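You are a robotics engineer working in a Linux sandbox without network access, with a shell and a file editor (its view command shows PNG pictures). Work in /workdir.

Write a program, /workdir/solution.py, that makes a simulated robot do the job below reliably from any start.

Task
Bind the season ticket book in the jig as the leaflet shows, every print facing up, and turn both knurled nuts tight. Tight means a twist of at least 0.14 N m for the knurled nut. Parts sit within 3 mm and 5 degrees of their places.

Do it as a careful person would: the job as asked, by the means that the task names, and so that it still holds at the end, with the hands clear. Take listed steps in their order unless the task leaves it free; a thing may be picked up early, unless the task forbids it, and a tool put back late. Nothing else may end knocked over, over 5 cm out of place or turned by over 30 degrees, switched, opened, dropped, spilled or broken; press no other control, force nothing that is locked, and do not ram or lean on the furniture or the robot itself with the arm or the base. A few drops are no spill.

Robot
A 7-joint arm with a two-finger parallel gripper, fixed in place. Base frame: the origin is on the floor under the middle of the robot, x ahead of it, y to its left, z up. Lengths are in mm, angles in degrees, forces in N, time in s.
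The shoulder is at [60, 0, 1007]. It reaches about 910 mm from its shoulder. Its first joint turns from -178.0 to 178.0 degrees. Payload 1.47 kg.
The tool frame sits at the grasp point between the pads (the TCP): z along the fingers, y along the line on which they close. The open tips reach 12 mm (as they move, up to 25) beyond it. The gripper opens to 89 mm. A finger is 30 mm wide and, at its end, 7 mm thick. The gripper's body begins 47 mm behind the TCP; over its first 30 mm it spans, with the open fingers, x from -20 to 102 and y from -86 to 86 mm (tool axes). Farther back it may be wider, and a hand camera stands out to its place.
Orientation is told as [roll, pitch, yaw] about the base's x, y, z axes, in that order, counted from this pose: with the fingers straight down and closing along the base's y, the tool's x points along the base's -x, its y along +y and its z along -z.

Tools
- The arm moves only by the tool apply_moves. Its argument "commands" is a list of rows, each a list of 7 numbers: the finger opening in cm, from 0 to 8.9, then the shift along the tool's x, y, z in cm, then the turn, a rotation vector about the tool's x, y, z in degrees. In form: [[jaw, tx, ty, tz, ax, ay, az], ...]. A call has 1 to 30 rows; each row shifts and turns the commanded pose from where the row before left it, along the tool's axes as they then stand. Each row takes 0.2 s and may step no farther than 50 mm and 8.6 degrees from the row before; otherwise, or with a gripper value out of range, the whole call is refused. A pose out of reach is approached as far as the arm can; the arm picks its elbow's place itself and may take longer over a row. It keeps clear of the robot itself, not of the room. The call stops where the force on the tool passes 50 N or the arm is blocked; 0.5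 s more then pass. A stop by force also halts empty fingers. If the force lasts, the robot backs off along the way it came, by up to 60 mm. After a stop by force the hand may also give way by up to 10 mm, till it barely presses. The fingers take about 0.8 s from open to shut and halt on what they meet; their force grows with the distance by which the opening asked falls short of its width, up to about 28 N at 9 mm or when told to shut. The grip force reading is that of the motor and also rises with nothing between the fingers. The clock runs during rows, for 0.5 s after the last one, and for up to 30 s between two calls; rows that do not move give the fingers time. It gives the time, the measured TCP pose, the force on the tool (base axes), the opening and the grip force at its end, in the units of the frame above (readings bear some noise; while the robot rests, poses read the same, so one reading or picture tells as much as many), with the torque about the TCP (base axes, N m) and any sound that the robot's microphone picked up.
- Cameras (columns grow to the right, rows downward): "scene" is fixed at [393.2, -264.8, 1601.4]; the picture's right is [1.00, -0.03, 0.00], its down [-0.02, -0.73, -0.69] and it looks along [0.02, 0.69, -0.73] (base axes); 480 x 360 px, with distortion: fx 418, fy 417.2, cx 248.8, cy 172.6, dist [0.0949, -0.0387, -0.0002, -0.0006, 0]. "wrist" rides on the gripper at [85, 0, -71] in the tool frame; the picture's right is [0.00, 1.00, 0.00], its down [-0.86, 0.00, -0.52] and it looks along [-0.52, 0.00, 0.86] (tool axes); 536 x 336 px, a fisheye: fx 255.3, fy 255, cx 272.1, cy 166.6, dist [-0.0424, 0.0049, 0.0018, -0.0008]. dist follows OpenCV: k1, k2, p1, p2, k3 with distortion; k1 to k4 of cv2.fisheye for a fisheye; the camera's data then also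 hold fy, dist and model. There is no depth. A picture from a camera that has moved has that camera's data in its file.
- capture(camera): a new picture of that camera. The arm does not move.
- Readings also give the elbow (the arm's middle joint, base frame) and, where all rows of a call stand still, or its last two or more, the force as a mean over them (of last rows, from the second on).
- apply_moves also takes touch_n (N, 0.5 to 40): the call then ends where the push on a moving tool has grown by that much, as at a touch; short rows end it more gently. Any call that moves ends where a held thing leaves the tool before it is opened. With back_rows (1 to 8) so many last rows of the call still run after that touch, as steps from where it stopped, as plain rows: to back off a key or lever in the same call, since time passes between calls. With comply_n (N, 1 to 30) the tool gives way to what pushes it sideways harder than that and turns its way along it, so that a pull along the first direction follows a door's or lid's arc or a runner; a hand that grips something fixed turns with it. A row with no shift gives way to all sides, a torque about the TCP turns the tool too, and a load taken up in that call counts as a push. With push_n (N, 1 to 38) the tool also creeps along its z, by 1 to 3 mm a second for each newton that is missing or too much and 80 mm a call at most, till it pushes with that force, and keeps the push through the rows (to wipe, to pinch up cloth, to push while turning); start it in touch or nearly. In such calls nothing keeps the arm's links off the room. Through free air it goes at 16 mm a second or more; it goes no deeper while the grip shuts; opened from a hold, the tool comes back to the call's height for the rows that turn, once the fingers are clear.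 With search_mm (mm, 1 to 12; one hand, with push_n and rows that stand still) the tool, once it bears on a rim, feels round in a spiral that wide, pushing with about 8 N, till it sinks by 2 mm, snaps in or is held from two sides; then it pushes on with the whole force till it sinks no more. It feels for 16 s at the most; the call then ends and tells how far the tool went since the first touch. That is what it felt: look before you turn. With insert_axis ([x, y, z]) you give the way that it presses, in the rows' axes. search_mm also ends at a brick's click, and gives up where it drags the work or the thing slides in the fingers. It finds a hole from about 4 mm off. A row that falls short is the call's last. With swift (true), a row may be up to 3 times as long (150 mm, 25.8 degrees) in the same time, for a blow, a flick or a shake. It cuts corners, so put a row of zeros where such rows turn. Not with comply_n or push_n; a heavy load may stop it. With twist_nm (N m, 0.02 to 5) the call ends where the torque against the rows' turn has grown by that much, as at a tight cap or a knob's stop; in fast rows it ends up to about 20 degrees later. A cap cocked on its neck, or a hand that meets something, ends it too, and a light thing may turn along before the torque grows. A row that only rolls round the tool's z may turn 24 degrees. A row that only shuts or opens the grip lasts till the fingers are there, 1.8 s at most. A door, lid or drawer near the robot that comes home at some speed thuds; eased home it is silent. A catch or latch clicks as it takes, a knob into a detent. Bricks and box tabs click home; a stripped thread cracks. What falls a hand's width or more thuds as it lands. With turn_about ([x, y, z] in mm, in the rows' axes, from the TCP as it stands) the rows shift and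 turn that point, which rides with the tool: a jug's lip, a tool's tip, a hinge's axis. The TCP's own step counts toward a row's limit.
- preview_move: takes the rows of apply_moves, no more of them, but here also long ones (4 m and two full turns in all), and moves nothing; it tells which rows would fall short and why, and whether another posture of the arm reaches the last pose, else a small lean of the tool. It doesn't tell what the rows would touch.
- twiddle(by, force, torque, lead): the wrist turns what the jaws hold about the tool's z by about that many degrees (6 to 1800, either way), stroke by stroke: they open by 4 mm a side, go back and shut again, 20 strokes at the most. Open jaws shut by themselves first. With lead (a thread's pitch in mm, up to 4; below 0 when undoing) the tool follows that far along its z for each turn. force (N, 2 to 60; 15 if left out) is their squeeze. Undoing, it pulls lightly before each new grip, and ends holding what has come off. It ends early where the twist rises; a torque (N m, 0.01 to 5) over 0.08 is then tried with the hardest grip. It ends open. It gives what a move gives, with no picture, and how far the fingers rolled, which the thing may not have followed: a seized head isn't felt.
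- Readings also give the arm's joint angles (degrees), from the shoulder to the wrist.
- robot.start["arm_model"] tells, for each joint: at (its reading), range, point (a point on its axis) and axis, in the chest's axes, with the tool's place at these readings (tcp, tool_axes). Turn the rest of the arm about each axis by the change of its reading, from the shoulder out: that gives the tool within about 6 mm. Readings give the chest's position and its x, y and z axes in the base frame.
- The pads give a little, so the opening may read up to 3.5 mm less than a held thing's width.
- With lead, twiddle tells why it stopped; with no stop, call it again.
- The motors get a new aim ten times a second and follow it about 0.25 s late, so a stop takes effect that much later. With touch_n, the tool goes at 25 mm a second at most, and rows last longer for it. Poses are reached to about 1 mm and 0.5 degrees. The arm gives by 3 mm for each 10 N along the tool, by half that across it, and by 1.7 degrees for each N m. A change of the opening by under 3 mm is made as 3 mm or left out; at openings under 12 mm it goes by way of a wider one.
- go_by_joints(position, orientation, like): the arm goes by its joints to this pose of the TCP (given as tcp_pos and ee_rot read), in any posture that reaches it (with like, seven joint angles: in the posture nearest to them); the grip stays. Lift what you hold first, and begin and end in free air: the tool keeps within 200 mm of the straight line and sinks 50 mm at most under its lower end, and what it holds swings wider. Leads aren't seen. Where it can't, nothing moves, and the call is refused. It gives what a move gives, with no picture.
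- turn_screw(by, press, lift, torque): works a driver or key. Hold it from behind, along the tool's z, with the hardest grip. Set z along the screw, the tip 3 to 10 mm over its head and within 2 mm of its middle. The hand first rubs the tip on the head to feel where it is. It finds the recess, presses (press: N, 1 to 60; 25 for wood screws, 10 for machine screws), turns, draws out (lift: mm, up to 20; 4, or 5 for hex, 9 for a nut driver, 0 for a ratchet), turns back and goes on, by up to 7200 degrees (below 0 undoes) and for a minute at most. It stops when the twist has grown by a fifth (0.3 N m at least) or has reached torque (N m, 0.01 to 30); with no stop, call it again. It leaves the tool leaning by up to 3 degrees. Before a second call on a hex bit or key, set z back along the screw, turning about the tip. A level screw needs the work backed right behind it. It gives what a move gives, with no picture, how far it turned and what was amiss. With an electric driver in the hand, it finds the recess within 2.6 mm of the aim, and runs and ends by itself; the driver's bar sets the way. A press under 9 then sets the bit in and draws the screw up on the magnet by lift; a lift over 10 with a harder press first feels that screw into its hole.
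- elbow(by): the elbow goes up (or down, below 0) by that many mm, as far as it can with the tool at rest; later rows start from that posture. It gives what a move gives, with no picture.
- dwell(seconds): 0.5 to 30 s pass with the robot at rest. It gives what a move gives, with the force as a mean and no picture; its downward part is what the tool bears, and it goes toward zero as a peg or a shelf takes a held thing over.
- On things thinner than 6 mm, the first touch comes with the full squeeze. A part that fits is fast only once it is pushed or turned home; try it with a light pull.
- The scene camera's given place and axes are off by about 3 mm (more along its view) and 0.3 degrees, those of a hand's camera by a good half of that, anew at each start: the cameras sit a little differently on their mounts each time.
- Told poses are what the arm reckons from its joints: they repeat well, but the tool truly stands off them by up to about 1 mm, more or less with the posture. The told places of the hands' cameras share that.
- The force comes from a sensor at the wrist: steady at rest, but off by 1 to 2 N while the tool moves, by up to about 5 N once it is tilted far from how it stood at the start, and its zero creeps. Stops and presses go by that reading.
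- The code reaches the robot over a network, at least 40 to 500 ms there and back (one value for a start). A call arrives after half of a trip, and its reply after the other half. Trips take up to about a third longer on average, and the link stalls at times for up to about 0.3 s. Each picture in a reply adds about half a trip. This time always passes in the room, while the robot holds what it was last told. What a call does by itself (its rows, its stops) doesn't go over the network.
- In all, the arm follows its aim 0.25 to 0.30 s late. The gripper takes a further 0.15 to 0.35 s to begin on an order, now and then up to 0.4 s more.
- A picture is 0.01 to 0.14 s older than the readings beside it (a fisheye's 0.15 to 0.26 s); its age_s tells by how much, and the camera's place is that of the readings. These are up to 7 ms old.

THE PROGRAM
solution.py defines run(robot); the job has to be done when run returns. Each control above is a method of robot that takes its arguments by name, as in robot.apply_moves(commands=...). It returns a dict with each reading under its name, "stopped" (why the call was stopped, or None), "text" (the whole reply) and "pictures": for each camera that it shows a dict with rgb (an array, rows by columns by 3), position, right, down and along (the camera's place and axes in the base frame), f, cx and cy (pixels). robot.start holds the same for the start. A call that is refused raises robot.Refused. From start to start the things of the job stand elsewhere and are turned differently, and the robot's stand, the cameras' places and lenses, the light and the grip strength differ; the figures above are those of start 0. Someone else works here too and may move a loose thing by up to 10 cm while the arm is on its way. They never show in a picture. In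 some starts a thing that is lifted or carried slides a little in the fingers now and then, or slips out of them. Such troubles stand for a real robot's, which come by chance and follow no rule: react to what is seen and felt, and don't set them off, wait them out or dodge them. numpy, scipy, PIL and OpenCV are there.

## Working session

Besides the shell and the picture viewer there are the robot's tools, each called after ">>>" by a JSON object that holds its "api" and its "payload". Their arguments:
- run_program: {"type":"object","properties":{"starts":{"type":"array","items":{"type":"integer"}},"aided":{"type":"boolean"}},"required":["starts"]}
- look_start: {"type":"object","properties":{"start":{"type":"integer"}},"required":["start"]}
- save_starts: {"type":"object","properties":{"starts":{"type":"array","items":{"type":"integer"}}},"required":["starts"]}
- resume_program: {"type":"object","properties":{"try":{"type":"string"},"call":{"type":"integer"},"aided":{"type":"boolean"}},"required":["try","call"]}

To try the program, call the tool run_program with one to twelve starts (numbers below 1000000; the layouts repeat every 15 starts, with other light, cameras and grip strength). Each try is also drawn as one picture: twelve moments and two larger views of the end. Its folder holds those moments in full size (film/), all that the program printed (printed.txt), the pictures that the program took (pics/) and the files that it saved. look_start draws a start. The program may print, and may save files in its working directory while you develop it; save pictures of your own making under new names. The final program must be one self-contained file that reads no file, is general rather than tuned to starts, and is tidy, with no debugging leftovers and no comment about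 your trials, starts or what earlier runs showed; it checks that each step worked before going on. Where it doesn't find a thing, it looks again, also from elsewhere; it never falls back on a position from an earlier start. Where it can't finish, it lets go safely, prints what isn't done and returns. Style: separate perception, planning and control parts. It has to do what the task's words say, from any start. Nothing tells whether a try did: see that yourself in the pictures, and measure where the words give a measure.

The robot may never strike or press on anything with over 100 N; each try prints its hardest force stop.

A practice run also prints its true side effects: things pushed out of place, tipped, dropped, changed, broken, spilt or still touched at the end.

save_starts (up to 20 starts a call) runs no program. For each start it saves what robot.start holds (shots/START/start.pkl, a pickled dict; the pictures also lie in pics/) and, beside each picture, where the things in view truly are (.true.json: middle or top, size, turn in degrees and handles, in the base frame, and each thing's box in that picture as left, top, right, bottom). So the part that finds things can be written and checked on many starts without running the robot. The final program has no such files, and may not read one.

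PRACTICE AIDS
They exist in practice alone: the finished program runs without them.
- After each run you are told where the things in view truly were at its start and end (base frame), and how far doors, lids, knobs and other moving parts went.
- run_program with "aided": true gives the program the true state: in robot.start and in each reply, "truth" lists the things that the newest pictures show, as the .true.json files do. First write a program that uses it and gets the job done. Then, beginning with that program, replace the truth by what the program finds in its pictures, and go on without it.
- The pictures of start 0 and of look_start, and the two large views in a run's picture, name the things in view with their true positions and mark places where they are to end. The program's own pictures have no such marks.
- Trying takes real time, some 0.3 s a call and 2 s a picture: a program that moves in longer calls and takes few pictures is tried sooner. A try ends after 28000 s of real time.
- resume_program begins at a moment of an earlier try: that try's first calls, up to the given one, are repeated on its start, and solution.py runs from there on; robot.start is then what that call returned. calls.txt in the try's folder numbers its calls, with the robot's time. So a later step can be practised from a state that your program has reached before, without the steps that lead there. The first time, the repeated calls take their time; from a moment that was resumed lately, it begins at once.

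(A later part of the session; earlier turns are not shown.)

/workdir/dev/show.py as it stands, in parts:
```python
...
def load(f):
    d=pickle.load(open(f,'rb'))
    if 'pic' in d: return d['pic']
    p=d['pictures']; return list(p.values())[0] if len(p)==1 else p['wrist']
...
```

```bash
cd /workdir; sed -n 941,1400p solution.py
```

```text
        self.jaw = FULL_OPENING

    def read(self, reply):
        self.pose = shift(*reply["tcp_pos"])
        self.pose[:3, :3] = Rotation.from_euler("xyz", reply["ee_rot"], degrees=True).as_matrix()
        self.pose = self.pose @ FINGERS_DOWN
        self.opening = float(reply["grip_width"])
        self.load = -float(reply["wrist_force"][2])
        self.stopped = reply.get("stopped") or ""
        if self.stopped or not near(self.aim, self.pose, 1.8, 0.9):
            self.aim = self.pose

    def call(self, control, **arguments):
        """Use one of the robot's controls. Returns whether nothing stopped it."""
        try:
            self.read(control(**arguments))
        except self.robot.Refused as refusal:
            self.aim = self.pose
            raise Trouble(f"a move was refused: {refusal}") from None
        return not self.stopped

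    def look(self):
        picture = self.robot.capture(camera="wrist")["pictures"]["wrist"]
        return View(picture, self.pose, self.mount, self.opening)

    def follow(self, path, rest=1, **options):
        """Run through closely spaced poses. Returns whether nothing stopped the tool."""
        poses = [self.aim, *path] + [path[-1]] * rest
        steps = [difference(a, b) for a, b in zip(poses, poses[1:])]
        rows = [[self.jaw / 10, *(step[:3] / 10).tolist(), *step[3:].tolist()] for step in steps]
        for first in range(0, len(rows), 30):
            self.aim = poses[min(first + 30, len(rows))]
            if not self.call(self.robot.apply_moves, commands=rows[first:first + 30], **options):
                return False
        return True

    def move(self, target, step=25.0, rest=1, **options):
        return self.follow(line(self.aim, target, step), rest, **options)

    def travel(self, target):
        if not self.follow(route(self.aim, target), rest=2):
            raise Trouble("the arm was stopped on its way: " + self.stopped)

    def rise(self, height=CARRY_HEIGHT):
        self.move(at_height(self.aim, max(self.aim[2, 3], height)), step=15.0)

    def settle(self, target):
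        """Go to a pose in free air as exactly as the arm can."""
        self.move(target, step=15.0)
        for _ in range(3):
            if near(self.pose, target, 0.3, 0.25):
                break
            self.aim = self.pose
            self.move(target)

    def lower(self, by, touch=3.0, step=4.0):
        """Go straight down till something is touched. Returns whether the way was free."""
        return self.move(raised(self.aim, -by), step, touch_n=touch)

    def feel(self, radius=2.0):
        """Push lightly and circle, so that what is under the tool finds its way over a rim. Returns whether it did."""
        self.follow([self.aim], push_n=4.0, search_mm=radius)
        return "it sank" in self.stopped

    def press(self, target, force):
        """Press lightly with the shut fingers on what lies about a pose. Returns the height of their tips."""
        self.rise()
        self.jaw = 0.0
        self.travel(at_height(target, CARRY_HEIGHT))
        self.lower(CARRY_HEIGHT - tip_depth(0.0) - target[2, 3] + 3.0)
        self.follow([self.aim], rest=4, push_n=force)
        return self.pose[2, 3] - tip_depth(0.0)

    def grip(self, jaw, **options):
        self.jaw = float(jaw)
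        self.follow([self.aim], **options)

    def twist(self, by):
        """Turn a nut on its thread. Returns whether it has come tight."""
        self.call(self.robot.twiddle, by=by, force=15.0, torque=TIGHT, lead=THREAD_PITCH)
        self.aim, self.jaw = self.pose, self.opening
        return "rose to the torque asked" in self.stopped

    def reposture(self, target):
        """Go to a pose in the plain posture, if the arm can: elbow up, the arm in one upright plane."""
        like = [bearing(target), 10.0, 0.0, 100.0, 0.0, 70.0, wrist_spin(target)]
        angles = Rotation.from_matrix((target @ FINGERS_DOWN)[:3, :3]).as_euler("xyz", degrees=True)
        self.aim = target
        with suppress(Trouble):
            self.call(self.robot.go_by_joints, position=place(target).tolist(), orientation=angles.tolist(), like=like)


class Job:
    """Binds the book, step by step."""

    def __init__(self, robot):
        self.arm = Arm(robot)
        scene = camera_pose(robot.start["pictures"]["scene"])
        self.ahead = bearing(scene @ shift(z=(TABLE - scene[2, 3]) / scene[2, 2]))
        self.views, self.emptied, self.surveys = [], [], 0
        self.free_ribs, self.free_table = [], []
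        self.jig = self.posts = self.stack = None
        self.touch_bias = 0.7
        self.part = self.held = None
        self.again, self.misses = False, 0

    # Looking

    def survey(self):
        """Look over the table from above, each time from somewhat different places."""
        home = viewpoint(self.ahead - 32, 450, 1060, 0)
        if self.surveys:
            self.arm.travel(home)
        self.arm.reposture(home)
        aside, inward = ((0, 0), (10, 40), (-10, 20))[self.surveys % 3]
        self.surveys += 1
        self.arm.jaw = FULL_OPENING
        self.views, self.emptied = [], []
        for direction, radius in ((-32, 560), (0, 560), (32, 560), (32, 440), (0, 440), (-32, 440)):
            self.arm.travel(viewpoint(self.ahead + aside + direction, radius - inward))
            self.views.append(self.arm.look())

    def look_at_jig(self, jig):
        self.arm.travel(jig @ shift(x=20, z=100) @ FINGERS_DOWN)
        return self.arm.look()

    def locate(self, part):
        """Find a part and measure it from close above. Returns its pose and the grasp to take it by."""
        for search in range(3):
            if search or not self.views:
                self.survey()
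            guesses = find(part, self.views, self.emptied, self.jig, self.stack or 0.0, self.again or search > 0)
            for guess in islice(guesses, 3):
                found = self.close_in(part, guess)
                if found:
                    return found
        raise Trouble(f"the {part.name} was not found within reach")

    def close_in(self, part, guess):
        """Hover over a part until two views agree on its pose. Returns that pose and a grasp, or None."""
        for _ in range(3):
            grasps = grasps_of(part, guess, self.jig, self.stack)
            if not grasps:
                return None
            grasp = grasps[self.misses % len(grasps)]
            self.arm.jaw = grasp.jaw or FULL_OPENING
            self.arm.travel(hover(part, guess, grasp))
            pose = measure(self.arm.look(), part, guess)
            if pose is None:
                return None
            if near(guess, pose, 8.0, 8.0):
                return pose, grasp
            guess = pose
        return None

    def look_at_held(self):
        """Measure where the held part is in the hand. Returns the view."""
        view = self.arm.look()
        pose = measure_held(view, self.part, self.arm.pose @ self.held)
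        if pose is None or not self.holding():
            raise Trouble(f"the {self.part.name} is not in the hand as it should be")
        self.held = inverse(self.arm.pose) @ pose
        return view

    # Taking and putting down

    def holding(self):
        return self.part is not None and abs(self.arm.opening - grip_width(self.part)) < 3.5

    def tool_for(self, pose):
        """The tool pose that puts the held part at a pose."""
        return pose @ inverse(self.held)

    def take(self, part, pose, grasp):
        """Grip a part and lift it. A take counts as a miss until the part has come up."""
        arm, target = self.arm, pose @ grasp.tool
        self.misses += 1
        arm.settle(target @ shift(z=-36.0 if part is BACK_COVER else -16.0))
        if arm.move(target, step=4.0, touch_n=3.0):
            arm.grip(0.0)
        else:
            if difference(arm.pose, target)[2] > shortfall(part):
                arm.move(target, step=4.0, touch_n=3.0)
            if difference(arm.pose, target)[2] > shortfall(part):
                raise Trouble(f"something is in the way of the fingers at the {part.name}")
            arm.grip(0.0, push_n=3.0)
        self.part, self.held = part, inverse(arm.pose) @ pose
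        if not (self.holding() and arm.move(raised(arm.aim, 25.0), step=10.0) and self.holding()):
            raise Trouble(f"the {part.name} did not come up with the hand")
        self.misses = 0
        self.emptied.append(place(pose @ middle(part)))
        if grasp.direct and part in SHEETS and on_ribs(part, pose):
            self.free_ribs.append(at_height(level(pose @ middle(part)), TABLE + RIB_HEIGHT))
        if grasp.direct and part is NUT and underside(part, pose) < TABLE + 3.0:
            self.free_table.append(at_height(level(pose), TABLE))

    def draw_clear(self, part, pose, touch):
        """Set the shut fingers on a sheet and draw it to where it lies flat and free."""
        arm, target = self.arm, pose @ touch.tool
        arm.press(target @ shift(z=tip_depth(0.0) + 5.0), 4.0)
        arm.move(shift(*way_clear(part, pose, self.jig)) @ arm.aim, step=1.0, push_n=5.0)
        arm.rise()
        self.views, self.misses = [], 0

    def fetch(self, part):
        """Get a part into the hand. One that can't be gripped properly where it lies is first brought elsewhere."""
        for _ in range(4):
            pose, grasp = self.locate(part)
            if grasp.jaw:
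                break
            self.draw_clear(part, pose, grasp)
        else:
            raise Trouble(f"the {part.name} does not come clear")
        self.take(part, pose, grasp)
        if not grasp.direct:
            if part is not NUT:
                self.look_at_held()
            found = self.close_in(part, self.put_aside())
            if not (found and found[1].direct):
                raise Trouble(f"the {part.name} is not where it was put")
            self.take(part, *found)

    def put_aside(self):
        """Lay the held part on a place that has become free, or in front of the jig. Returns its pose there."""
        arm, part = self.arm, self.part
        places = self.free_table if part is NUT else self.free_ribs
        spot = places[0] if places else at_height(self.jig @ shift(y=-110.0), TABLE)
        poses = [spot @ turn(z=angle) @ shift(z=part.thickness) @ inverse(middle(part))
                 for angle in range(0, 360, 45 if part is NUT else 180)]
        pose = min(poses, key=lambda p: (not reachable(self.tool_for(p)),
                                         abs(wrist_spin(self.tool_for(p)) - wrist_spin(arm.pose))))
        arm.travel(self.tool_for(raised(pose, 20.0)))
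        arm.lower(22.0)
        self.release()
        return pose

    def release(self):
        self.arm.grip(grip_width(self.part) + 12.0)
        self.part = None

    def recover(self):
        """Get the hand empty and clear after a step that went wrong."""
        if self.holding():
            self.put_aside()
        else:
            self.arm.grip(min(self.arm.opening + 12.0, FULL_OPENING))
        self.arm.rise()
        self.part, self.views = None, []

    # The jig and the back cover

    def find_jig(self):
        """Get the first views, correct the camera's mount by them, and measure the jig."""
        self.survey()
        self.arm.mount = shift(*-np.median([mount_error(view) for view in self.views], 0)) @ self.arm.mount
        for view in self.views:
            view.pose = view.tool @ self.arm.mount
        guess = find_jig(self.views)
        self.jig = None if guess is None else measure_jig(self.look_at_jig(guess), guess)
        if self.jig is None:
            raise Trouble("the jig was not found")

    def seat_cover(self):
        arm, seat = self.arm, self.jig @ SEAT
        self.stack = None
        self.fetch(BACK_COVER)
        arm.travel(self.tool_for(raised(seat, 16.0)))
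        self.look_at_held()
        arm.settle(self.tool_for(raised(seat, 11.0)))
        arm.lower(13.0, step=1.5)
        if (arm.pose @ self.held)[2, 3] > seat[2, 3] + 3.0:
            arm.feel()
        self.release()
        self.posts = measure_cover(self.look_at_jig(self.jig), seat)
        if self.posts is None:
            raise Trouble("the back cover does not lie in the jig")
        excess = self.bed(0.0)
        if abs(excess) > 2.0:
            raise Trouble("the back cover does not lie flat in the jig")
        self.touch_bias += excess
        self.stack = 0.0

    def top(self, stack):
        """The height at which the fingers should meet the top of a stack, going by the stacks felt so far."""
        return self.posts[2, 3] + stack + self.touch_bias

    def bed(self, stack):
        """Press the book down between its posts, and rub it down if it is too high. Returns by how much it is."""
        for rubs in range(4):
            excess = self.arm.press(at_height(self.posts, self.top(stack)) @ FINGERS_DOWN, 6.0) - self.top(stack)
            if excess < 1.2 or rubs == 3:
                return excess
            self.arm.feel(2.0 + rubs)

    # The sheets

    def thread(self):
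        """Bring the held sheet down over the posts, as far as the finger tips let it go."""
        arm, part = self.arm, self.part
        over = shift(z=POST_HEIGHT + part.thickness + 4.0)
        arm.travel(self.tool_for(self.posts @ shift(y=-35.0) @ over))
        posts = measure_posts(self.look_at_held(), self.posts)
        if posts is not None:
            self.posts = posts
        arm.settle(self.tool_for(self.posts @ over))
        floor = self.posts[2, 3] + self.stack

        def room():
            return min(arm.pose[2, 3] - tip_depth(arm.opening), underside(part, arm.pose @ self.held)) - floor

        for _ in range(3):
            before = room()
            arm.lower(before + 2.0)
            if room() > 2.5 and self.holding():
                arm.feel()
            if room() <= 2.5 or not self.holding():
                return np.linalg.norm(difference(self.posts, arm.pose @ self.held)[:2]) < 7.0
            if room() > before - 1.5:
                break
        return False

    def add_sheet(self, part):
        stack = self.stack + part.thickness
        seen_in_book = self.again and self.in_book(part, stack)
        if not seen_in_book:
            self.fetch(part)
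            if not any(self.thread() for _ in range(3)):
                raise Trouble(f"the {part.name} does not go over the posts")
            self.release()
        excess = self.bed(stack)
        if excess > 1.8 or (excess < -max(1.5, part.thickness / 2) and not seen_in_book):
            raise Trouble(f"the top of the book is {excess:+.0f} mm from where it should be")
        self.touch_bias += 0.3 * excess
        self.stack = stack

    def in_book(self, part, stack):
        """Whether a sheet that got out of hand lies on the posts all the same."""
        pose, _ = self.locate(part)
        return any(near(self.posts @ shift(z=stack), way, 4.5, 4.0) for way in (pose, reversed_pose(part, pose)))

    # The nuts

    def at_post(self, x, tips):
        """The tool pose on a post's axis with the finger tips at a height over the strap."""
        return self.posts @ shift(x=x, z=self.stack + tips + tip_depth(2 * NUT_RADIUS)) @ FINGERS_DOWN

    def has_nut(self, x):
        """Close the fingers round a post to tell whether there is a nut on it."""
        arm = self.arm
        arm.jaw = 2 * NUT_RADIUS + 12.0
        arm.travel(self.at_post(x, 25.0))
        arm.move(self.at_post(x, NUT_CLEARANCE), step=4.0, touch_n=3.0)
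        arm.grip(2 * NUT_RADIUS - 8.0)
        found = abs(arm.opening - 2 * NUT_RADIUS) < 3.5
        arm.grip(2 * NUT_RADIUS + 12.0)
        return found

    def turn_nut(self, by):
        """Turn the nut that is between the fingers. Returns whether it has come tight."""
        tight = self.arm.twist(by)
        if self.arm.opening < 2 * NUT_RADIUS:
            raise Trouble("the nut has come off the post")
        return tight

    def nut_is_in(self, depth):
        """Whether the held nut, which touches at a depth below the post's tip, is on the post or can be felt onto it.
        A nut that has caught takes the book along, so in doubt it is lifted by less than the jig's walls are high."""
        arm = self.arm
        touched, unladen = arm.pose[2, 3], arm.load
        if depth >= NUT_ENTRY or arm.feel(3.0) or arm.pose[2, 3] < touched - 1.2:
            return True
        arm.move(raised(arm.aim, 4.0), rest=3)
        if arm.load < unladen + 1.5:
            return False
        arm.move(raised(arm.aim, -4.0), step=1.5)
        return True

    def start_nut(self, x):
        """Lower a nut till the post's tip is in its bore, and give it its first turn."""
        arm = self.arm
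        self.fetch(NUT)
        protruding = self.held[2, 3] + NUT.thickness - tip_depth(2 * NUT_RADIUS)
        on_tip = self.at_post(x, POST_HEIGHT - self.stack + protruding)
        arm.travel(raised(on_tip, 8.0))
        arm.settle(raised(on_tip, 6.0))
        for offset in ((0, 0), (2, 0), (-1, 2), (-1, -2)):
            arm.move(at_height(on_tip @ shift(*offset), arm.aim[2, 3]))
            missed = arm.lower(arm.aim[2, 3] - on_tip[2, 3] + 8.0, touch=2.0, step=1.5)
            if missed or not self.holding():
                break
            if self.nut_is_in(on_tip[2, 3] - arm.pose[2, 3]) and self.holding():
                arm.move(at_height(on_tip, arm.aim[2, 3]))
                self.part = None
                self.turn_nut(360)
                return
        raise Trouble("the nut does not go onto the post")

    def add_nut(self, x):
        arm = self.arm
        if not (self.again and self.has_nut(x)):
            self.start_nut(x)
        for _ in range(8):
            arm.move(moved_to(level(arm.aim) @ turn(x=180), place(self.at_post(x, NUT_CLEARANCE))))
            tight = self.turn_nut(720)
            if tight:
                break
        else:
            raise Trouble("the nut does not come tight")
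        seated = self.posts @ shift(x=x, z=self.stack + NUT.thickness) @ FINGERS_DOWN
        height = arm.press(seated, 6.0) - self.top(self.stack)
        if not -1.5 < height - NUT.thickness < 2.8:
            self.bed(self.stack)
            raise Trouble("the nut does not sit on the strap")

    # The whole job

    def steps(self):
        """What is to be done, in order: each step's name, its method and that method's arguments."""
        return [("find the jig", self.find_jig), ("lay the back cover into the jig", self.seat_cover),
                *((f"put on the {part.name}", self.add_sheet, part) for part in SHEETS),
                ("tighten the first nut", self.add_nut, -POST_X), ("tighten the second nut", self.add_nut, POST_X)]

    def attempt(self, step, *arguments):
        """Do a step, and begin it anew if it goes wrong. Returns what kept it from being done, or None."""
        self.again, self.misses = False, 0
        for _ in range(ATTEMPTS):
            try:
                if self.again:
                    self.recover()
                return step(*arguments)
            except Trouble as trouble:
                print(f"Setback: {trouble}.")
                self.again, reason = True, str(trouble)
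        return reason

    def leave(self):
        """Put down whatever is still held and lift the open hand clear."""
        try:
            self.recover()
            self.arm.jaw = FULL_OPENING
            self.arm.rise(1000.0)
        except Trouble as trouble:
            print(f"The hand could not be cleared: {trouble}.")


def run(robot):
    job = Job(robot)
    steps = job.steps()
    for index, (_, step, *arguments) in enumerate(steps):
        reason = job.attempt(step, *arguments)
        if reason:
            print(f"Stopped, because {reason}. Not done: {', '.join(name for name, *_ in steps[index:])}.")
            break
    else:
        print("The book is bound and both nuts are tight.")
    job.leave()
```

>>> {"api": "run_program", "payload": {"starts": [90,91,92,93,94], "aided": false}}

```text
start 90: the program ran to its end; ended at 1336 s after 366 calls; force stops 0; side effects: none; picture: runs/044_start90/film.png
truly, at the start (base frame, mm): back cover middle [284.0, 500.0, 776.0], turned 13.0 degrees; green ticket pad middle [532.0, 367.0, 758.0], turned -42.0 degrees; orange ticket pad middle [-9.0, 687.0, 758.0], turned -45.0 degrees; blue ticket pad middle [717.0, 319.0, 758.0], turned -42.0 degrees; black divider middle [599.0, 186.0, 756.0], turned -42.0 degrees; pink ticket pad middle [115.0, 810.0, 758.0], turned -45.0 degrees; yellow ticket pad middle [474.0, 302.0, 758.0], turned -42.0 degrees; purple ticket pad middle [111.0, 567.0, 758.0], turned -45.0 degrees; white divider middle [51.0, 746.0, 756.0], turned -45.0 degrees; front cover middle [659.0, 254.0, 756.0], turned -42.0 degrees; binding strap middle [235.0, 689.0, 756.0], turned -45.0 degrees; knurled nut middle [355.0, 349.0, 745.0], turned 116.0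 degrees; knurled nut middle [394.0, 397.0, 745.0], turned -77.0 degrees; ribbed board middle [113.0, 688.0, 747.0], turned -45.0 degrees
truly, at the end (base frame, mm): back cover middle [396.0, 538.0, 782.0], turned -45.0 degrees; green ticket pad middle [396.0, 538.0, 759.0], turned -45.0 degrees; orange ticket pad middle [397.0, 538.0, 765.0], turned -45.0 degrees; blue ticket pad middle [396.0, 539.0, 771.0], turned -45.0 degrees; black divider middle [394.0, 536.0, 775.0], turned -45.0 degrees; pink ticket pad middle [396.0, 538.0, 779.0], turned -45.0 degrees; yellow ticket pad middle [397.0, 538.0, 785.0], turned -45.0 degrees; purple ticket pad middle [396.0, 538.0, 791.0], turned -45.0 degrees; white divider middle [394.0, 536.0, 795.0], turned -45.0 degrees; front cover middle [396.0, 537.0, 797.0], turned -45.0 degrees; binding strap middle [408.0, 549.0, 800.0], turned 135.0 degrees; knurled nut middle [439.0, 517.0, 807.0], turned -21.0 degrees; knurled nut middle [376.0, 581.0, 807.0], turned 148.0 degrees; box leaflet middle [715.0, 538.0, 873.0], turned 135.0 degrees; ribbed board middle [596.0, 310.0, 747.0], turned -42.0 degrees; ticket book leaflet middle [322.0, 898.0, 873.0], turned -52.0 degrees
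truly, parts that move: teal box right back ear turns from 90 (shut) to 0 (open) degrees: 0 at the start, 0 to 0 on the way, 0 at the end; teal box right lid wing turns from 90 (shut) to 0 (open) degrees: 0 at the start, 0 to 0 on the way, 0 at the end; teal box right side turns from 90 (shut) to 0 (open) degrees: 0 at the start, 0 to 0 on the way, 0 at the end
The book is bound and both nuts are tight.

start 91: the program ran to its end; ended at 1015 s after 316 calls; force stops 0; side effects: none; picture: runs/044_start91/film.png
truly, at the start (base frame, mm): back cover middle [228.0, 526.0, 785.0], turned -36.0 degrees; green ticket pad middle [530.0, 242.0, 758.0], turned -46.0 degrees; orange ticket pad middle [39.0, 555.0, 758.0], turned -36.0 degrees; blue ticket pad middle [710.0, 179.0, 758.0], turned -46.0 degrees; black divider middle [582.0, 56.0, 756.0], turned -46.0 degrees; pink ticket pad middle [141.0, 696.0, 758.0], turned -36.0 degrees; yellow ticket pad middle [467.0, 181.0, 758.0], turned -46.0 degrees; purple ticket pad middle [178.0, 455.0, 758.0], turned -36.0 degrees; white divider middle [88.0, 622.0, 756.0], turned -36.0 degrees; front cover middle [647.0, 119.0, 756.0], turned -46.0 degrees; binding strap middle [279.0, 597.0, 756.0], turned -36.0 degrees; knurled nut middle [336.0, 297.0, 745.0], turned 147.0 degrees; knurled nut middle [313.0, 333.0, 745.0], turned -130.0 degrees; ribbed board middle [159.0, 576.0, 747.0], turned -36.0 degrees; ticket book leaflet middle [386.0, 731.0, 873.0], turned -43.0 degrees; ribbed board middle [589.0, 180.0, 747.0], turned -46.0 degrees
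truly, at the end (base frame, mm): back cover middle [396.0, 396.0, 782.0], turned -45.0 degrees; green ticket pad middle [396.0, 396.0, 759.0], turned -45.0 degrees; orange ticket pad middle [397.0, 396.0, 765.0], turned -46.0 degrees; blue ticket pad middle [397.0, 397.0, 771.0], turned -45.0 degrees; black divider middle [394.0, 394.0, 775.0], turned -45.0 degrees; pink ticket pad middle [397.0, 397.0, 779.0], turned -45.0 degrees; yellow ticket pad middle [397.0, 397.0, 785.0], turned -45.0 degrees; purple ticket pad middle [397.0, 396.0, 791.0], turned -45.0 degrees; white divider middle [394.0, 393.0, 795.0], turned -45.0 degrees; front cover middle [396.0, 396.0, 797.0], turned -46.0 degrees; binding strap middle [408.0, 407.0, 800.0], turned -46.0 degrees; knurled nut middle [376.0, 439.0, 807.0], turned 10.0 degrees; knurled nut middle [440.0, 375.0, 807.0], turned 149.0 degrees; box leaflet middle [715.0, 397.0, 873.0], turned 135.0 degrees; ribbed board middle [589.0, 180.0, 747.0], turned -46.0 degrees; ticket book leaflet middle [386.0, 731.0, 873.0], turned -43.0 degrees
truly, parts that move: teal box right side turns from 90 (shut) to 0 (open) degrees: 0 at the start, 0 to 0 on the way, 0 at the end; teal box right back ear turns from 90 (shut) to 0 (open) degrees: 0 at the start, 0 to 0 on the way, 0 at the end
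The book is bound and both nuts are tight.

start 92: the program ran to its end; ended at 951 s after 322 calls; force stops 0; side effects: none; picture: runs/044_start92/film.png
truly, at the start (base frame, mm): back cover middle [533.0, 446.0, 782.0], turned 93.0 degrees; green ticket pad middle [493.0, -219.0, 758.0], turned -84.0 degrees; orange ticket pad middle [453.0, 383.0, 758.0], turned -88.0 degrees; blue ticket pad middle [596.0, -380.0, 758.0], turned -84.0 degrees; black divider middle [420.0, -397.0, 756.0], turned -84.0 degrees; pink ticket pad middle [626.0, 389.0, 758.0], turned -88.0 degrees; yellow ticket pad middle [406.0, -228.0, 758.0], turned -84.0 degrees; purple ticket pad middle [459.0, 213.0, 758.0], turned -88.0 degrees; white divider middle [536.0, 386.0, 762.0], turned -88.0 degrees; front cover middle [510.0, -388.0, 756.0], turned -84.0 degrees; binding strap middle [633.0, 219.0, 756.0], turned -88.0 degrees; knurled nut middle [720.0, 18.0, 745.0], turned 125.0 degrees; knurled nut middle [355.0, 162.0, 745.0], turned 4.0 degrees; ribbed board middle [543.0, 301.0, 747.0], turned -88.0 degrees; ticket book leaflet middle [798.0, 259.0, 873.0], turned -89.0 degrees
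truly, at the end (base frame, mm): back cover middle [560.0, 0.0, 782.0], turned -90.0 degrees; green ticket pad middle [560.0, 0.0, 759.0], turned -90.0 degrees; orange ticket pad middle [560.0, 0.0, 765.0], turned -89.0 degrees; blue ticket pad middle [561.0, 0.0, 771.0], turned -90.0 degrees; black divider middle [557.0, 0.0, 775.0], turned -90.0 degrees; pink ticket pad middle [561.0, 0.0, 779.0], turned -90.0 degrees; yellow ticket pad middle [561.0, -1.0, 785.0], turned -90.0 degrees; purple ticket pad middle [561.0, 0.0, 791.0], turned -90.0 degrees; white divider middle [557.0, -1.0, 795.0], turned -90.0 degrees; front cover middle [560.0, 0.0, 797.0], turned -90.0 degrees; binding strap middle [576.0, 0.0, 800.0], turned 90.0 degrees; knurled nut middle [576.0, -45.0, 807.0], turned -18.0 degrees; knurled nut middle [576.0, 45.0, 807.0], turned -103.0 degrees; box leaflet middle [775.0, -241.0, 873.0], turned 92.0 degrees; ribbed board middle [501.0, -304.0, 747.0], turned -84.0 degrees; ticket book leaflet middle [798.0, 259.0, 873.0], turned -89.0 degrees
truly, parts that move: teal box right front ear turns from 90 (shut) to 0 (open) degrees: -0 at the start, -0 to -0 on the way, -0 at the end; teal box right side turns from 90 (shut) to 0 (open) degrees: 0 at the start, 0 to 0 on the way, 0 at the end; teal box right back ear turns from 90 (shut) to 0 (open) degrees: 0 at the start, 0 to 0 on the way, 0 at the end
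The book is bound and both nuts are tight.

start 93: the program ran to its end; ended at 1114 s after 333 calls; force stops 0; side effects: none; picture: runs/044_start93/film.png
truly, at the start (base frame, mm): back cover middle [468.0, 432.0, 770.0], turned -42.0 degrees; green ticket pad middle [508.0, 186.0, 758.0], turned -42.0 degrees; orange ticket pad middle [12.0, 600.0, 758.0], turned -46.0 degrees; blue ticket pad middle [693.0, 136.0, 758.0], turned -42.0 degrees; black divider middle [574.0, 5.0, 756.0], turned -42.0 degrees; pink ticket pad middle [137.0, 720.0, 758.0], turned -46.0 degrees; yellow ticket pad middle [450.0, 122.0, 758.0], turned -42.0 degrees; purple ticket pad middle [130.0, 477.0, 758.0], turned -46.0 degrees; white divider middle [72.0, 658.0, 756.0], turned -46.0 degrees; front cover middle [634.0, 72.0, 756.0], turned -42.0 degrees; binding strap middle [255.0, 598.0, 756.0], turned -46.0 degrees; knurled nut middle [390.0, 285.0, 745.0], turned -97.0 degrees; knurled nut middle [335.0, 269.0, 745.0], turned -37.0 degrees; ribbed board middle [571.0, 129.0, 747.0], turned -42.0 degrees; box leaflet middle [715.0, 397.0, 873.0], turned 135.0 degrees; ticket book leaflet middle [395.0, 705.0, 873.0], turned -44.0 degrees
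truly, at the end (base frame, mm): back cover middle [396.0, 396.0, 782.0], turned -45.0 degrees; green ticket pad middle [396.0, 396.0, 759.0], turned -45.0 degrees; orange ticket pad middle [396.0, 397.0, 765.0], turned -45.0 degrees; blue ticket pad middle [397.0, 397.0, 771.0], turned -45.0 degrees; black divider middle [394.0, 395.0, 775.0], turned -45.0 degrees; pink ticket pad middle [396.0, 397.0, 779.0], turned -45.0 degrees; yellow ticket pad middle [396.0, 397.0, 785.0], turned -45.0 degrees; purple ticket pad middle [396.0, 397.0, 791.0], turned -45.0 degrees; white divider middle [393.0, 394.0, 795.0], turned -45.0 degrees; front cover middle [396.0, 397.0, 797.0], turned -46.0 degrees; binding strap middle [407.0, 408.0, 800.0], turned -45.0 degrees; knurled nut middle [439.0, 376.0, 807.0], turned -175.0 degrees; knurled nut middle [376.0, 440.0, 807.0], turned -111.0 degrees; box leaflet middle [715.0, 397.0, 873.0], turned 135.0 degrees; ticket book leaflet middle [395.0, 705.0, 873.0], turned -44.0 degrees; ribbed board middle [571.0, 129.0, 747.0], turned -42.0 degrees
truly, parts that move: teal box right back ear turns from 90 (shut) to 0 (open) degrees: 0 at the start, 0 to 0 on the way, 0 at the end; teal box right front ear turns from 90 (shut) to 0 (open) degrees: -0 at the start, -0 to -0 on the way, -0 at the end
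The book is bound and both nuts are tight.

start 94: the program ran to its end; ended at 1151 s after 517 calls; force stops 0; side effects: none; picture: runs/044_start94/film.png
truly, at the start (base frame, mm): back cover middle [210.0, 616.0, 785.0], turned -61.0 degrees; green ticket pad middle [535.0, 324.0, 758.0], turned -45.0 degrees; orange ticket pad middle [51.0, 722.0, 758.0], turned -61.0 degrees; blue ticket pad middle [717.0, 266.0, 758.0], turned -45.0 degrees; black divider middle [593.0, 140.0, 756.0], turned -45.0 degrees; pink ticket pad middle [203.0, 807.0, 758.0], turned -61.0 degrees; yellow ticket pad middle [474.0, 262.0, 758.0], turned -45.0 degrees; purple ticket pad middle [134.0, 573.0, 758.0], turned -61.0 degrees; white divider middle [124.0, 762.0, 756.0], turned -61.0 degrees; front cover middle [656.0, 204.0, 756.0], turned -45.0 degrees; binding strap middle [286.0, 658.0, 756.0], turned -61.0 degrees; knurled nut middle [333.0, 515.0, 745.0], turned 107.0 degrees; knurled nut middle [292.0, 467.0, 745.0], turned 155.0 degrees; ribbed board middle [596.0, 264.0, 747.0], turned -45.0 degrees
truly, at the end (base frame, mm): back cover middle [431.0, 502.0, 782.0], turned -45.0 degrees; green ticket pad middle [431.0, 502.0, 759.0], turned -45.0 degrees; orange ticket pad middle [431.0, 501.0, 765.0], turned -45.0 degrees; blue ticket pad middle [431.0, 502.0, 771.0], turned -45.0 degrees; black divider middle [429.0, 499.0, 775.0], turned -45.0 degrees; pink ticket pad middle [432.0, 502.0, 779.0], turned -45.0 degrees; yellow ticket pad middle [432.0, 502.0, 785.0], turned -45.0 degrees; purple ticket pad middle [432.0, 502.0, 791.0], turned -45.0 degrees; white divider middle [429.0, 499.0, 795.0], turned -45.0 degrees; front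 cover middle [431.0, 502.0, 797.0], turned -46.0 degrees; binding strap middle [443.0, 513.0, 800.0], turned 135.0 degrees; knurled nut middle [333.0, 515.0, 745.0], turned 107.0 degrees; knurled nut middle [411.0, 545.0, 807.0], turned -4.0 degrees; ribbed board middle [168.0, 690.0, 747.0], turned -61.0 degrees; ticket book leaflet middle [418.0, 838.0, 873.0], turned -45.0 degrees; ribbed board middle [596.0, 264.0, 747.0], turned -45.0 degrees
truly, parts that move: teal box right side turns from 90 (shut) to 0 (open) degrees: 0 at the start, 0 to 0 on the way, 0 at the end
Setback: something is in the way of the fingers at the knurled nut.
Setback: something is in the way of the fingers at the knurled nut.
Setback: something is in the way of the fingers at the knurled nut.
Setback: something is in the way of the fingers at the knurled nut.
Setback: something is in the way of the fingers at the knurled nut.
Setback: something is in the way of the fingers at the knurled nut.
Setback: something is in the way of the fingers at the knurled nut.
Setback: something is in the way of the fingers at the knurled nut.
Stopped, because something is in the way of the fingers at the knurled nut. Not done: tighten the second nut.
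```

View /workdir/runs/044_start94/film.png

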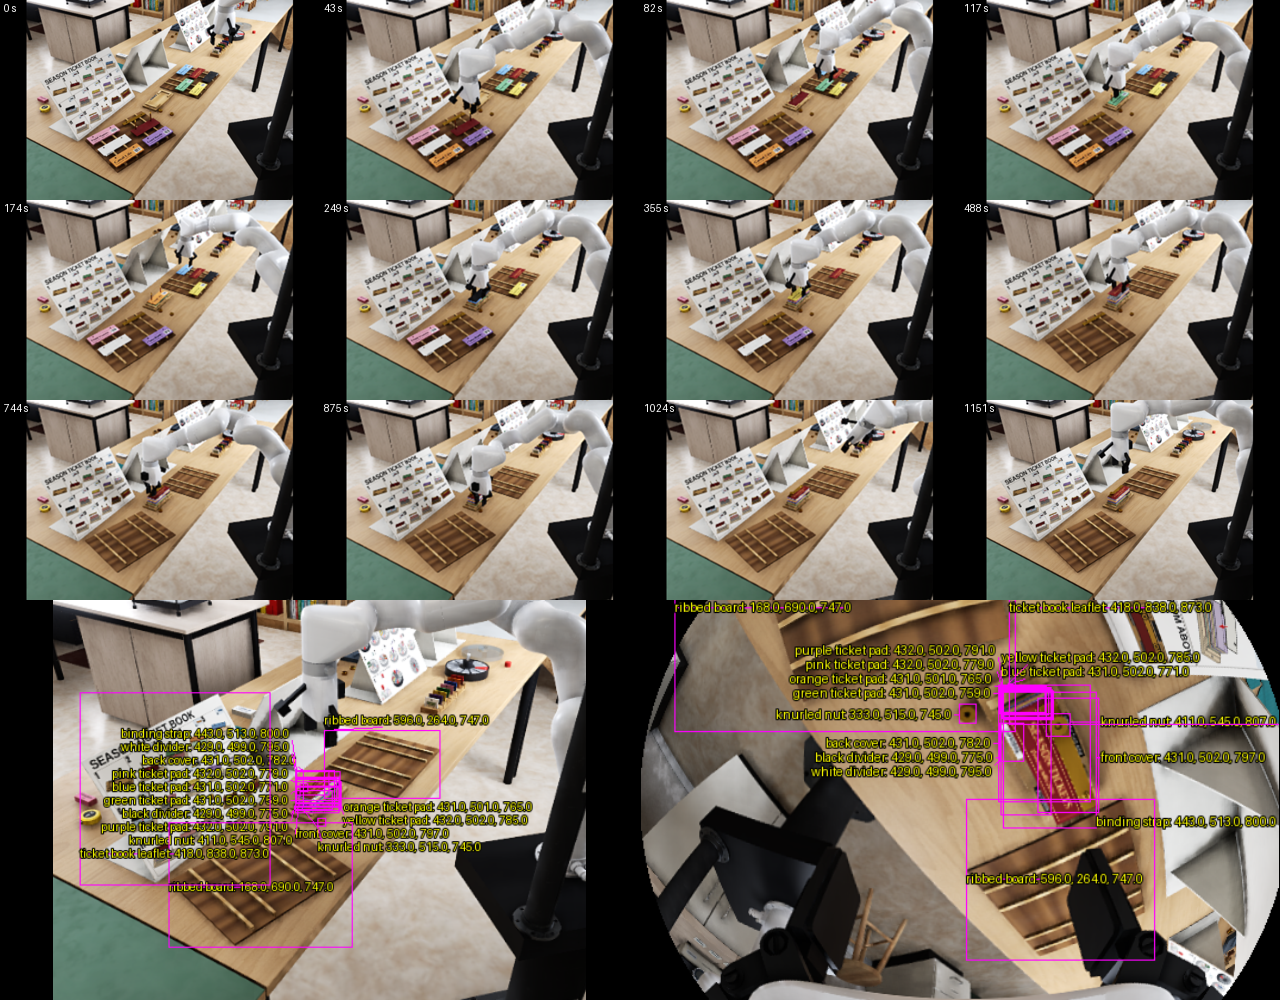

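```bash
cd /workdir; ls runs/044_start94 runs/044_start94/pics | head -150 | tr '\n' ' '; echo; sed -n 280,350p runs/044_start94/calls.txt | cut -c1-220
```

```text
runs/044_start94: calls.txt film film.png pics printed.txt solution.py  runs/044_start94/pics: 000_scene.json 000_scene.png 000_wrist.json 000_wrist.png 004_wrist.json 004_wrist.png 006_wrist.json 006_wrist.png 009_wrist.json 009_wrist.png 011_wrist.json 011_wrist.png 013_wrist.json 013_wrist.png 016_wrist.json 016_wrist.png 019_wrist.json 019_wrist.png 022_wrist.json 022_wrist.png 033_wrist.json 033_wrist.png 044_wrist.json 044_wrist.png 053_wrist.json 053_wrist.png 064_wrist.json 064_wrist.png 081_wrist.json 081_wrist.png 092_wrist.json 092_wrist.png 108_wrist.json 108_wrist.png 118_wrist.json 118_wrist.png 134_wrist.json 134_wrist.png 144_wrist.json 144_wrist.png 159_wrist.json 159_wrist.png 167_wrist.json 167_wrist.png 173_wrist.json 173_wrist.png 180_wrist.json 180_wrist.png 194_wrist.json 194_wrist.png 204_wrist.json 204_wrist.png 217_wrist.json 217_wrist.png 227_wrist.json 227_wrist.png 240_wrist.json 240_wrist.png 249_wrist.json 249_wrist.png 254_wrist.json 254_wrist.png 264_wrist.json 264_wrist.png 277_wrist.json 277_wrist.png 286_wrist.json 286_wrist.png 301_wrist.json 301_wrist.png 311_wrist.json 311_wrist.png 325_wrist.json 325_wrist.png 359_wrist.json 359_wrist.png 377_wrist.json 377_wrist.png 379_wrist.json 379_wrist.png 381_wrist.json 381_wrist.png 383_wrist.json 383_wrist.png 385_wrist.json 385_wrist.png 387_wrist.json 387_wrist.png 389_wrist.json 389_wrist.png 406_wrist.json 406_wrist.png 408_wrist.json 408_wrist.png 410_wrist.json 410_wrist.png 412_wrist.json 412_wrist.png 414_wrist.json 414_wrist.png 416_wrist.json 416_wrist.png 419_wrist.json 419_wrist.png 435_wrist.json 435_wrist.png 437_wrist.json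 437_wrist.png 439_wrist.json 439_wrist.png 441_wrist.json 441_wrist.png 443_wrist.json 443_wrist.png 446_wrist.json 446_wrist.png 448_wrist.json 448_wrist.png 464_wrist.json 464_wrist.png 466_wrist.json 466_wrist.png 468_wrist.json 468_wrist.png 470_wrist.json 470_wrist.png 473_wrist.json 473_wrist.png 475_wrist.json 475_wrist.png 477_wrist.json 477_wrist.png 493_wrist.json 493_wrist.png 495_wrist.json 495_wrist.png 497_wrist.json 497_wrist.png 499_wrist.json 499_wrist.png 502_wrist.json 
280 560.0 s apply_moves
281 560.0 s capture
282 561.8 s apply_moves
283 562.9 s apply_moves
284 563.9 s apply_moves
285 564.9 s apply_moves
286 566.7 s apply_moves
287 568.1 s apply_moves
288 569.5 s apply_moves
289 576.2 s apply_moves
290 577.6 s apply_moves
291 578.6 s apply_moves
292 579.6 s apply_moves
293 580.6 s apply_moves
294 581.6 s apply_moves
295 582.6 s apply_moves
296 584.9 s apply_moves
297 585.9 s apply_moves
298 605.0 s twiddle
299 606.0 s apply_moves
300 655.6 s twiddle
301 656.6 s apply_moves
302 706.4 s twiddle
303 707.4 s apply_moves
304 743.8 s twiddle
305 745.0 s apply_moves
306 752.2 s apply_moves
307 754.2 s apply_moves
308 755.8 s apply_moves
309 766.1 s apply_moves
310 767.3 s apply_moves
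311 767.3 s capture
312 768.9 s apply_moves
313 770.0 s apply_moves
314 771.0 s apply_moves
315 772.1 s apply_moves
316 773.1 s apply_moves
317 774.1 s apply_moves
318 775.5 s apply_moves
319 777.4 s apply_moves
320 784.4 s apply_moves
321 785.6 s apply_moves
322 787.6 s apply_moves
323 789.2 s apply_moves
324 790.6 s apply_moves
325 795.4 s apply_moves
326 796.4 s go_by_joints
327 799.6 s apply_moves
328 799.7 s capture
329 802.5 s apply_moves
330 802.6 s capture
331 805.5 s apply_moves
332 805.5 s capture
333 807.5 s apply_moves
334 807.6 s capture
335 810.0 s apply_moves
336 810.1 s capture
337 812.5 s apply_moves
338 812.6 s capture
339 823.6 s apply_moves
340 823.7 s capture
341 825.4 s apply_moves
342 826.4 s apply_moves
343 827.5 s apply_moves
344 828.5 s apply_moves
345 829.9 s apply_moves
346 830.9 s apply_moves
347 832.7 s apply_moves
348 834.7 s apply_moves
349 838.1 s apply_moves
350 840.1 s apply_moves
```

```bash
cd /workdir; cat dev/dbg.py; cat dev/b.sh; cat dev/job.py | sed -n 1,140p; cat dev/c1.py; cat dev/show.py
```

```text
import pickle
np.set_printoptions(precision=2,suppress=True,linewidth=190)
class D: n=0; tag=''; calls=0; truth=None; t=0
def keep(a,picture):
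    D.n+=1
    pickle.dump(dict(pic=picture,tool=a.pose,opening=a.opening,mount=a.mount,truth=D.truth),open(f'{D.n:03d}_{D.tag}.pkl','wb'))
def say(*x):
    x=[f'[{D.calls} p{D.n} {D.t:.0f}s]',*[round(float(v),2) if isinstance(v,(float,np.floating)) else v for v in x]]
    with open('log.txt','a') as f: print(*x,file=f)
def state(a):
    r=a.reply
    return f'z {a.pose[2,3]:.1f} F {r["wrist_force"]} w {a.opening} J {np.int32(r["joint angles"])} {a.stopped.replace("stopped in ","").split("; the commanded")[0].replace("the force on the tool changed by as much as was asked","touch")[:150]}'
class Spy:
    def __init__(s,r):
        s.r=r; s.start=r.start; s.Refused=r.Refused; D.truth=r.start.get('truth')
        if 'wrist' not in (s.start.get('pictures') or {}): s.start['pictures']=r.capture(camera='wrist')['pictures']
    def __getattr__(s,n):
        f=getattr(s.r,n)
        def g(**k):
            rep=f(**k); D.calls+=1; D.t=rep.get('time_s',D.t); D.truth=rep.get('truth',D.truth)
            for l in rep['text'].split('\n'):
                if 'sound' in l or 'heard' in l or 'microphone' in l: say('SOUND',l[:150])
            return rep
        return g
def true_pose(t):
    s=t['size']; P=shift(*t['centre'])@turn(z=t['yaw'])
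    if 'nut' in t['name']: return P@shift(z=5.5)
    if 'back' in t['name']: return P@shift(y=16,z=-26.5)
    if 'strap' in t['name']: return P@shift(z=1.5)
    return P@shift(y=s[1]/2-10,z=s[2]/2)
cd /workdir/dev; cat geo.py parts.py hand.py view.py fit.py shapes.py find.py plan.py arm.py dbg.py "$@" > ../solution.py


class Job:
    """Binds the book, step by step."""

    def __init__(self, robot):
        self.arm = Arm(robot)
        scene = camera_pose(robot.start["pictures"]["scene"])
        self.ahead = bearing(scene @ shift(z=(TABLE - scene[2, 3]) / scene[2, 2]))
        self.views, self.emptied, self.surveys = [], [], 0
        self.free_ribs, self.free_table = [], []
        self.jig = self.posts = self.stack = None
        self.touch_bias = 0.7
        self.part = self.held = None
        self.again, self.misses = False, 0

    # Looking

    def survey(self):
        """Look over the table from above, each time from somewhat different places."""
        D.tag = 'survey'  #dbg
        home = viewpoint(self.ahead - 32, 450, 1060, 0)
        if self.surveys:
            self.arm.travel(home)
        self.arm.reposture(home)
        aside, inward = ((0, 0), (10, 40), (-10, 20))[self.surveys % 3]
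        self.surveys += 1
        self.arm.jaw = FULL_OPENING
        self.views, self.emptied = [], []
        for direction, radius in ((-32, 560), (0, 560), (32, 560), (32, 440), (0, 440), (-32, 440)):
            self.arm.travel(viewpoint(self.ahead + aside + direction, radius - inward))
            self.views.append(self.arm.look())

    def look_at_jig(self, jig):
        D.tag = 'jig'  #dbg
        self.arm.travel(jig @ shift(x=20, z=100) @ FINGERS_DOWN)
        return self.arm.look()

    def locate(self, part):
        """Find a part and measure it from close above. Returns its pose and the grasp to take it by."""
        for search in range(3):
            if search or not self.views:
                self.survey()
            guesses = find(part, self.views, self.emptied, self.jig, self.stack or 0.0, self.again or search > 0)
            for guess in islice(guesses, 3):
                say(part.name, 'lead', place(guess @ middle(part)), heading(guess), slope(guess), np.array(find.last))  #dbg
                found = self.close_in(part, guess)
                if found:
                    return found
        raise Trouble(f"the {part.name} was not found within reach")

    def close_in(self, part, guess):
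        """Hover over a part until two views agree on its pose. Returns that pose and a grasp, or None."""
        D.tag = part.name.split()[0]  #dbg
        for _ in range(3):
            grasps = grasps_of(part, guess, self.jig, self.stack)
            if not grasps:
                return None
            grasp = grasps[self.misses % len(grasps)]
            self.arm.jaw = grasp.jaw or FULL_OPENING
            self.arm.travel(hover(part, guess, grasp))
            pose = measure(self.arm.look(), part, guess)
            if pose is None:
                return None
            if near(guess, pose, 8.0, 8.0):
                return pose, grasp
            guess = pose
        return None

    def look_at_held(self):
        """Measure where the held part is in the hand. Returns the view."""
        view = self.arm.look()
        pose = measure_held(view, self.part, self.arm.pose @ self.held)
        if pose is None or not self.holding():
            raise Trouble(f"the {self.part.name} is not in the hand as it should be")
        self.held = inverse(self.arm.pose) @ pose
        return view

    # Taking and putting down

    def holding(self):
        return self.part is not None and abs(self.arm.opening - grip_width(self.part)) < 3.5

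    def tool_for(self, pose):
        """The tool pose that puts the held part at a pose."""
        return pose @ inverse(self.held)

    def take(self, part, pose, grasp):
        """Grip a part and lift it. A take counts as a miss until the part has come up."""
        arm, target = self.arm, pose @ grasp.tool
        self.misses += 1
        arm.settle(target @ shift(z=-36.0 if part is BACK_COVER else -16.0))
        if arm.move(target, step=4.0, touch_n=3.0):
            arm.grip(0.0)
        else:
            say('  first short', difference(arm.pose, target)[2], state(arm))  #dbg
            if difference(arm.pose, target)[2] > shortfall(part):
                arm.move(target, step=4.0, touch_n=3.0)
            if difference(arm.pose, target)[2] > shortfall(part):
                raise Trouble(f"something is in the way of the fingers at the {part.name}")
            arm.grip(0.0, push_n=3.0)
        self.part, self.held = part, inverse(arm.pose) @ pose
        say('  grip', state(arm))  #dbg
        if not (self.holding() and arm.move(raised(arm.aim, 25.0), step=10.0) and self.holding()):
            raise Trouble(f"the {part.name} did not come up with the hand")
        self.misses = 0
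        self.emptied.append(place(pose @ middle(part)))
        if grasp.direct and part in SHEETS and on_ribs(part, pose):
            self.free_ribs.append(at_height(level(pose @ middle(part)), TABLE + RIB_HEIGHT))
        if grasp.direct and part is NUT and underside(part, pose) < TABLE + 3.0:
            self.free_table.append(at_height(level(pose), TABLE))

    def draw_clear(self, part, pose, touch):
        """Set the shut fingers on a sheet and draw it to where it lies flat and free."""
        arm, target = self.arm, pose @ touch.tool
        arm.press(target @ shift(z=tip_depth(0.0) + 5.0), 4.0)
        say('  drag from', difference(target, arm.pose)[:3], state(arm))  #dbg
        arm.move(shift(*way_clear(part, pose, self.jig)) @ arm.aim, step=1.0, push_n=5.0)
        say('  drag to', difference(target, arm.pose)[:3], state(arm))  #dbg
        arm.rise()
        self.views, self.misses = [], 0

    def fetch(self, part):
        """Get a part into the hand. One that can't be gripped properly where it lies is first brought elsewhere."""
        for _ in range(4):
            pose, grasp = self.locate(part)
            if grasp.jaw:
                break
            self.draw_clear(part, pose, grasp)
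        else:
            raise Trouble(f"the {part.name} does not come clear")
        self.take(part, pose, grasp)
        if not grasp.direct:
            if part is not NUT:
                self.look_at_held()
            found = self.close_in(part, self.put_aside())
            if not (found and found[1].direct):
                raise Trouble(f"the {part.name} is not where it was put")
            self.take(part, *found)

def run(robot):
    chaos(robot,[('black',0,-35,0,4),('pink',0,0,0,4),('white',0,-35,0,4),('binding',0,-35,0,4),('knurled',70,-72,0,None)],True)
import sys,pickle,cv2,numpy as np
def load(f):
    d=pickle.load(open(f,'rb'))
    if 'pic' in d: return d['pic']
    p=d['pictures']; return list(p.values())[0] if len(p)==1 else p['wrist']
def sheet(out,ims,cols):
    ims=list(ims)
    while len(ims)%cols: ims.append(ims[0]*0)
    cv2.imwrite(out,np.vstack([np.hstack(ims[i:i+cols]) for i in range(0,len(ims),cols)]))
if __name__=='__main__':
    out,sc,cols=sys.argv[1],float(sys.argv[2]),int(sys.argv[3])
    ims=[cv2.resize((load(f)['rgb'][...,::-1] if f.endswith('pkl') else cv2.imread(f)),(int(536*sc),int(336*sc)),interpolation=cv2.INTER_CUBIC if sc>1 else cv2.INTER_AREA) for f in sys.argv[4:]]
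    for im,f in zip(ims,sys.argv[4:]): cv2.putText(im,f.split('/')[-1][:-4],(2,12),0,.45,(0,255,255))
    sheet(out,ims,cols)
```

```bash
cd /workdir; python3 - <<'E'
from PIL import Image
import json
ims=[]
for n in (311,325,359,389,419,448):
    im=Image.open(f'runs/044_start94/pics/{n:03d}_wrist.png'); ims.append(im)
    j=json.load(open(f'runs/044_start94/pics/{n:03d}_wrist.json')); print(n,j['position'],j['right'])
W,H=ims[0].size
o=Image.new('RGB',(W*3,H*2))
for i,im in enumerate(ims): o.paste(im,((i%3)*W,(i//3)*H))
o.save('v/a.png')
E
```

```text
311 [356.6, 550.0, 905.7] [0.7052, 0.709, -0.0027]
325 [315.3, 384.6, 879.4] [-0.9643, -0.2648, -0.0012]
359 [356.4, 432.8, 879.5] [-0.9647, -0.2633, 0.0049]
389 [251.4, 493.9, 882.8] [-0.26, 0.9656, -0.002]
419 [393.4, 455.3, 883.8] [-0.7054, -0.7088, 0.0012]
448 [252.7, 537.4, 883.8] [0.2618, 0.9651, 0.0]
```

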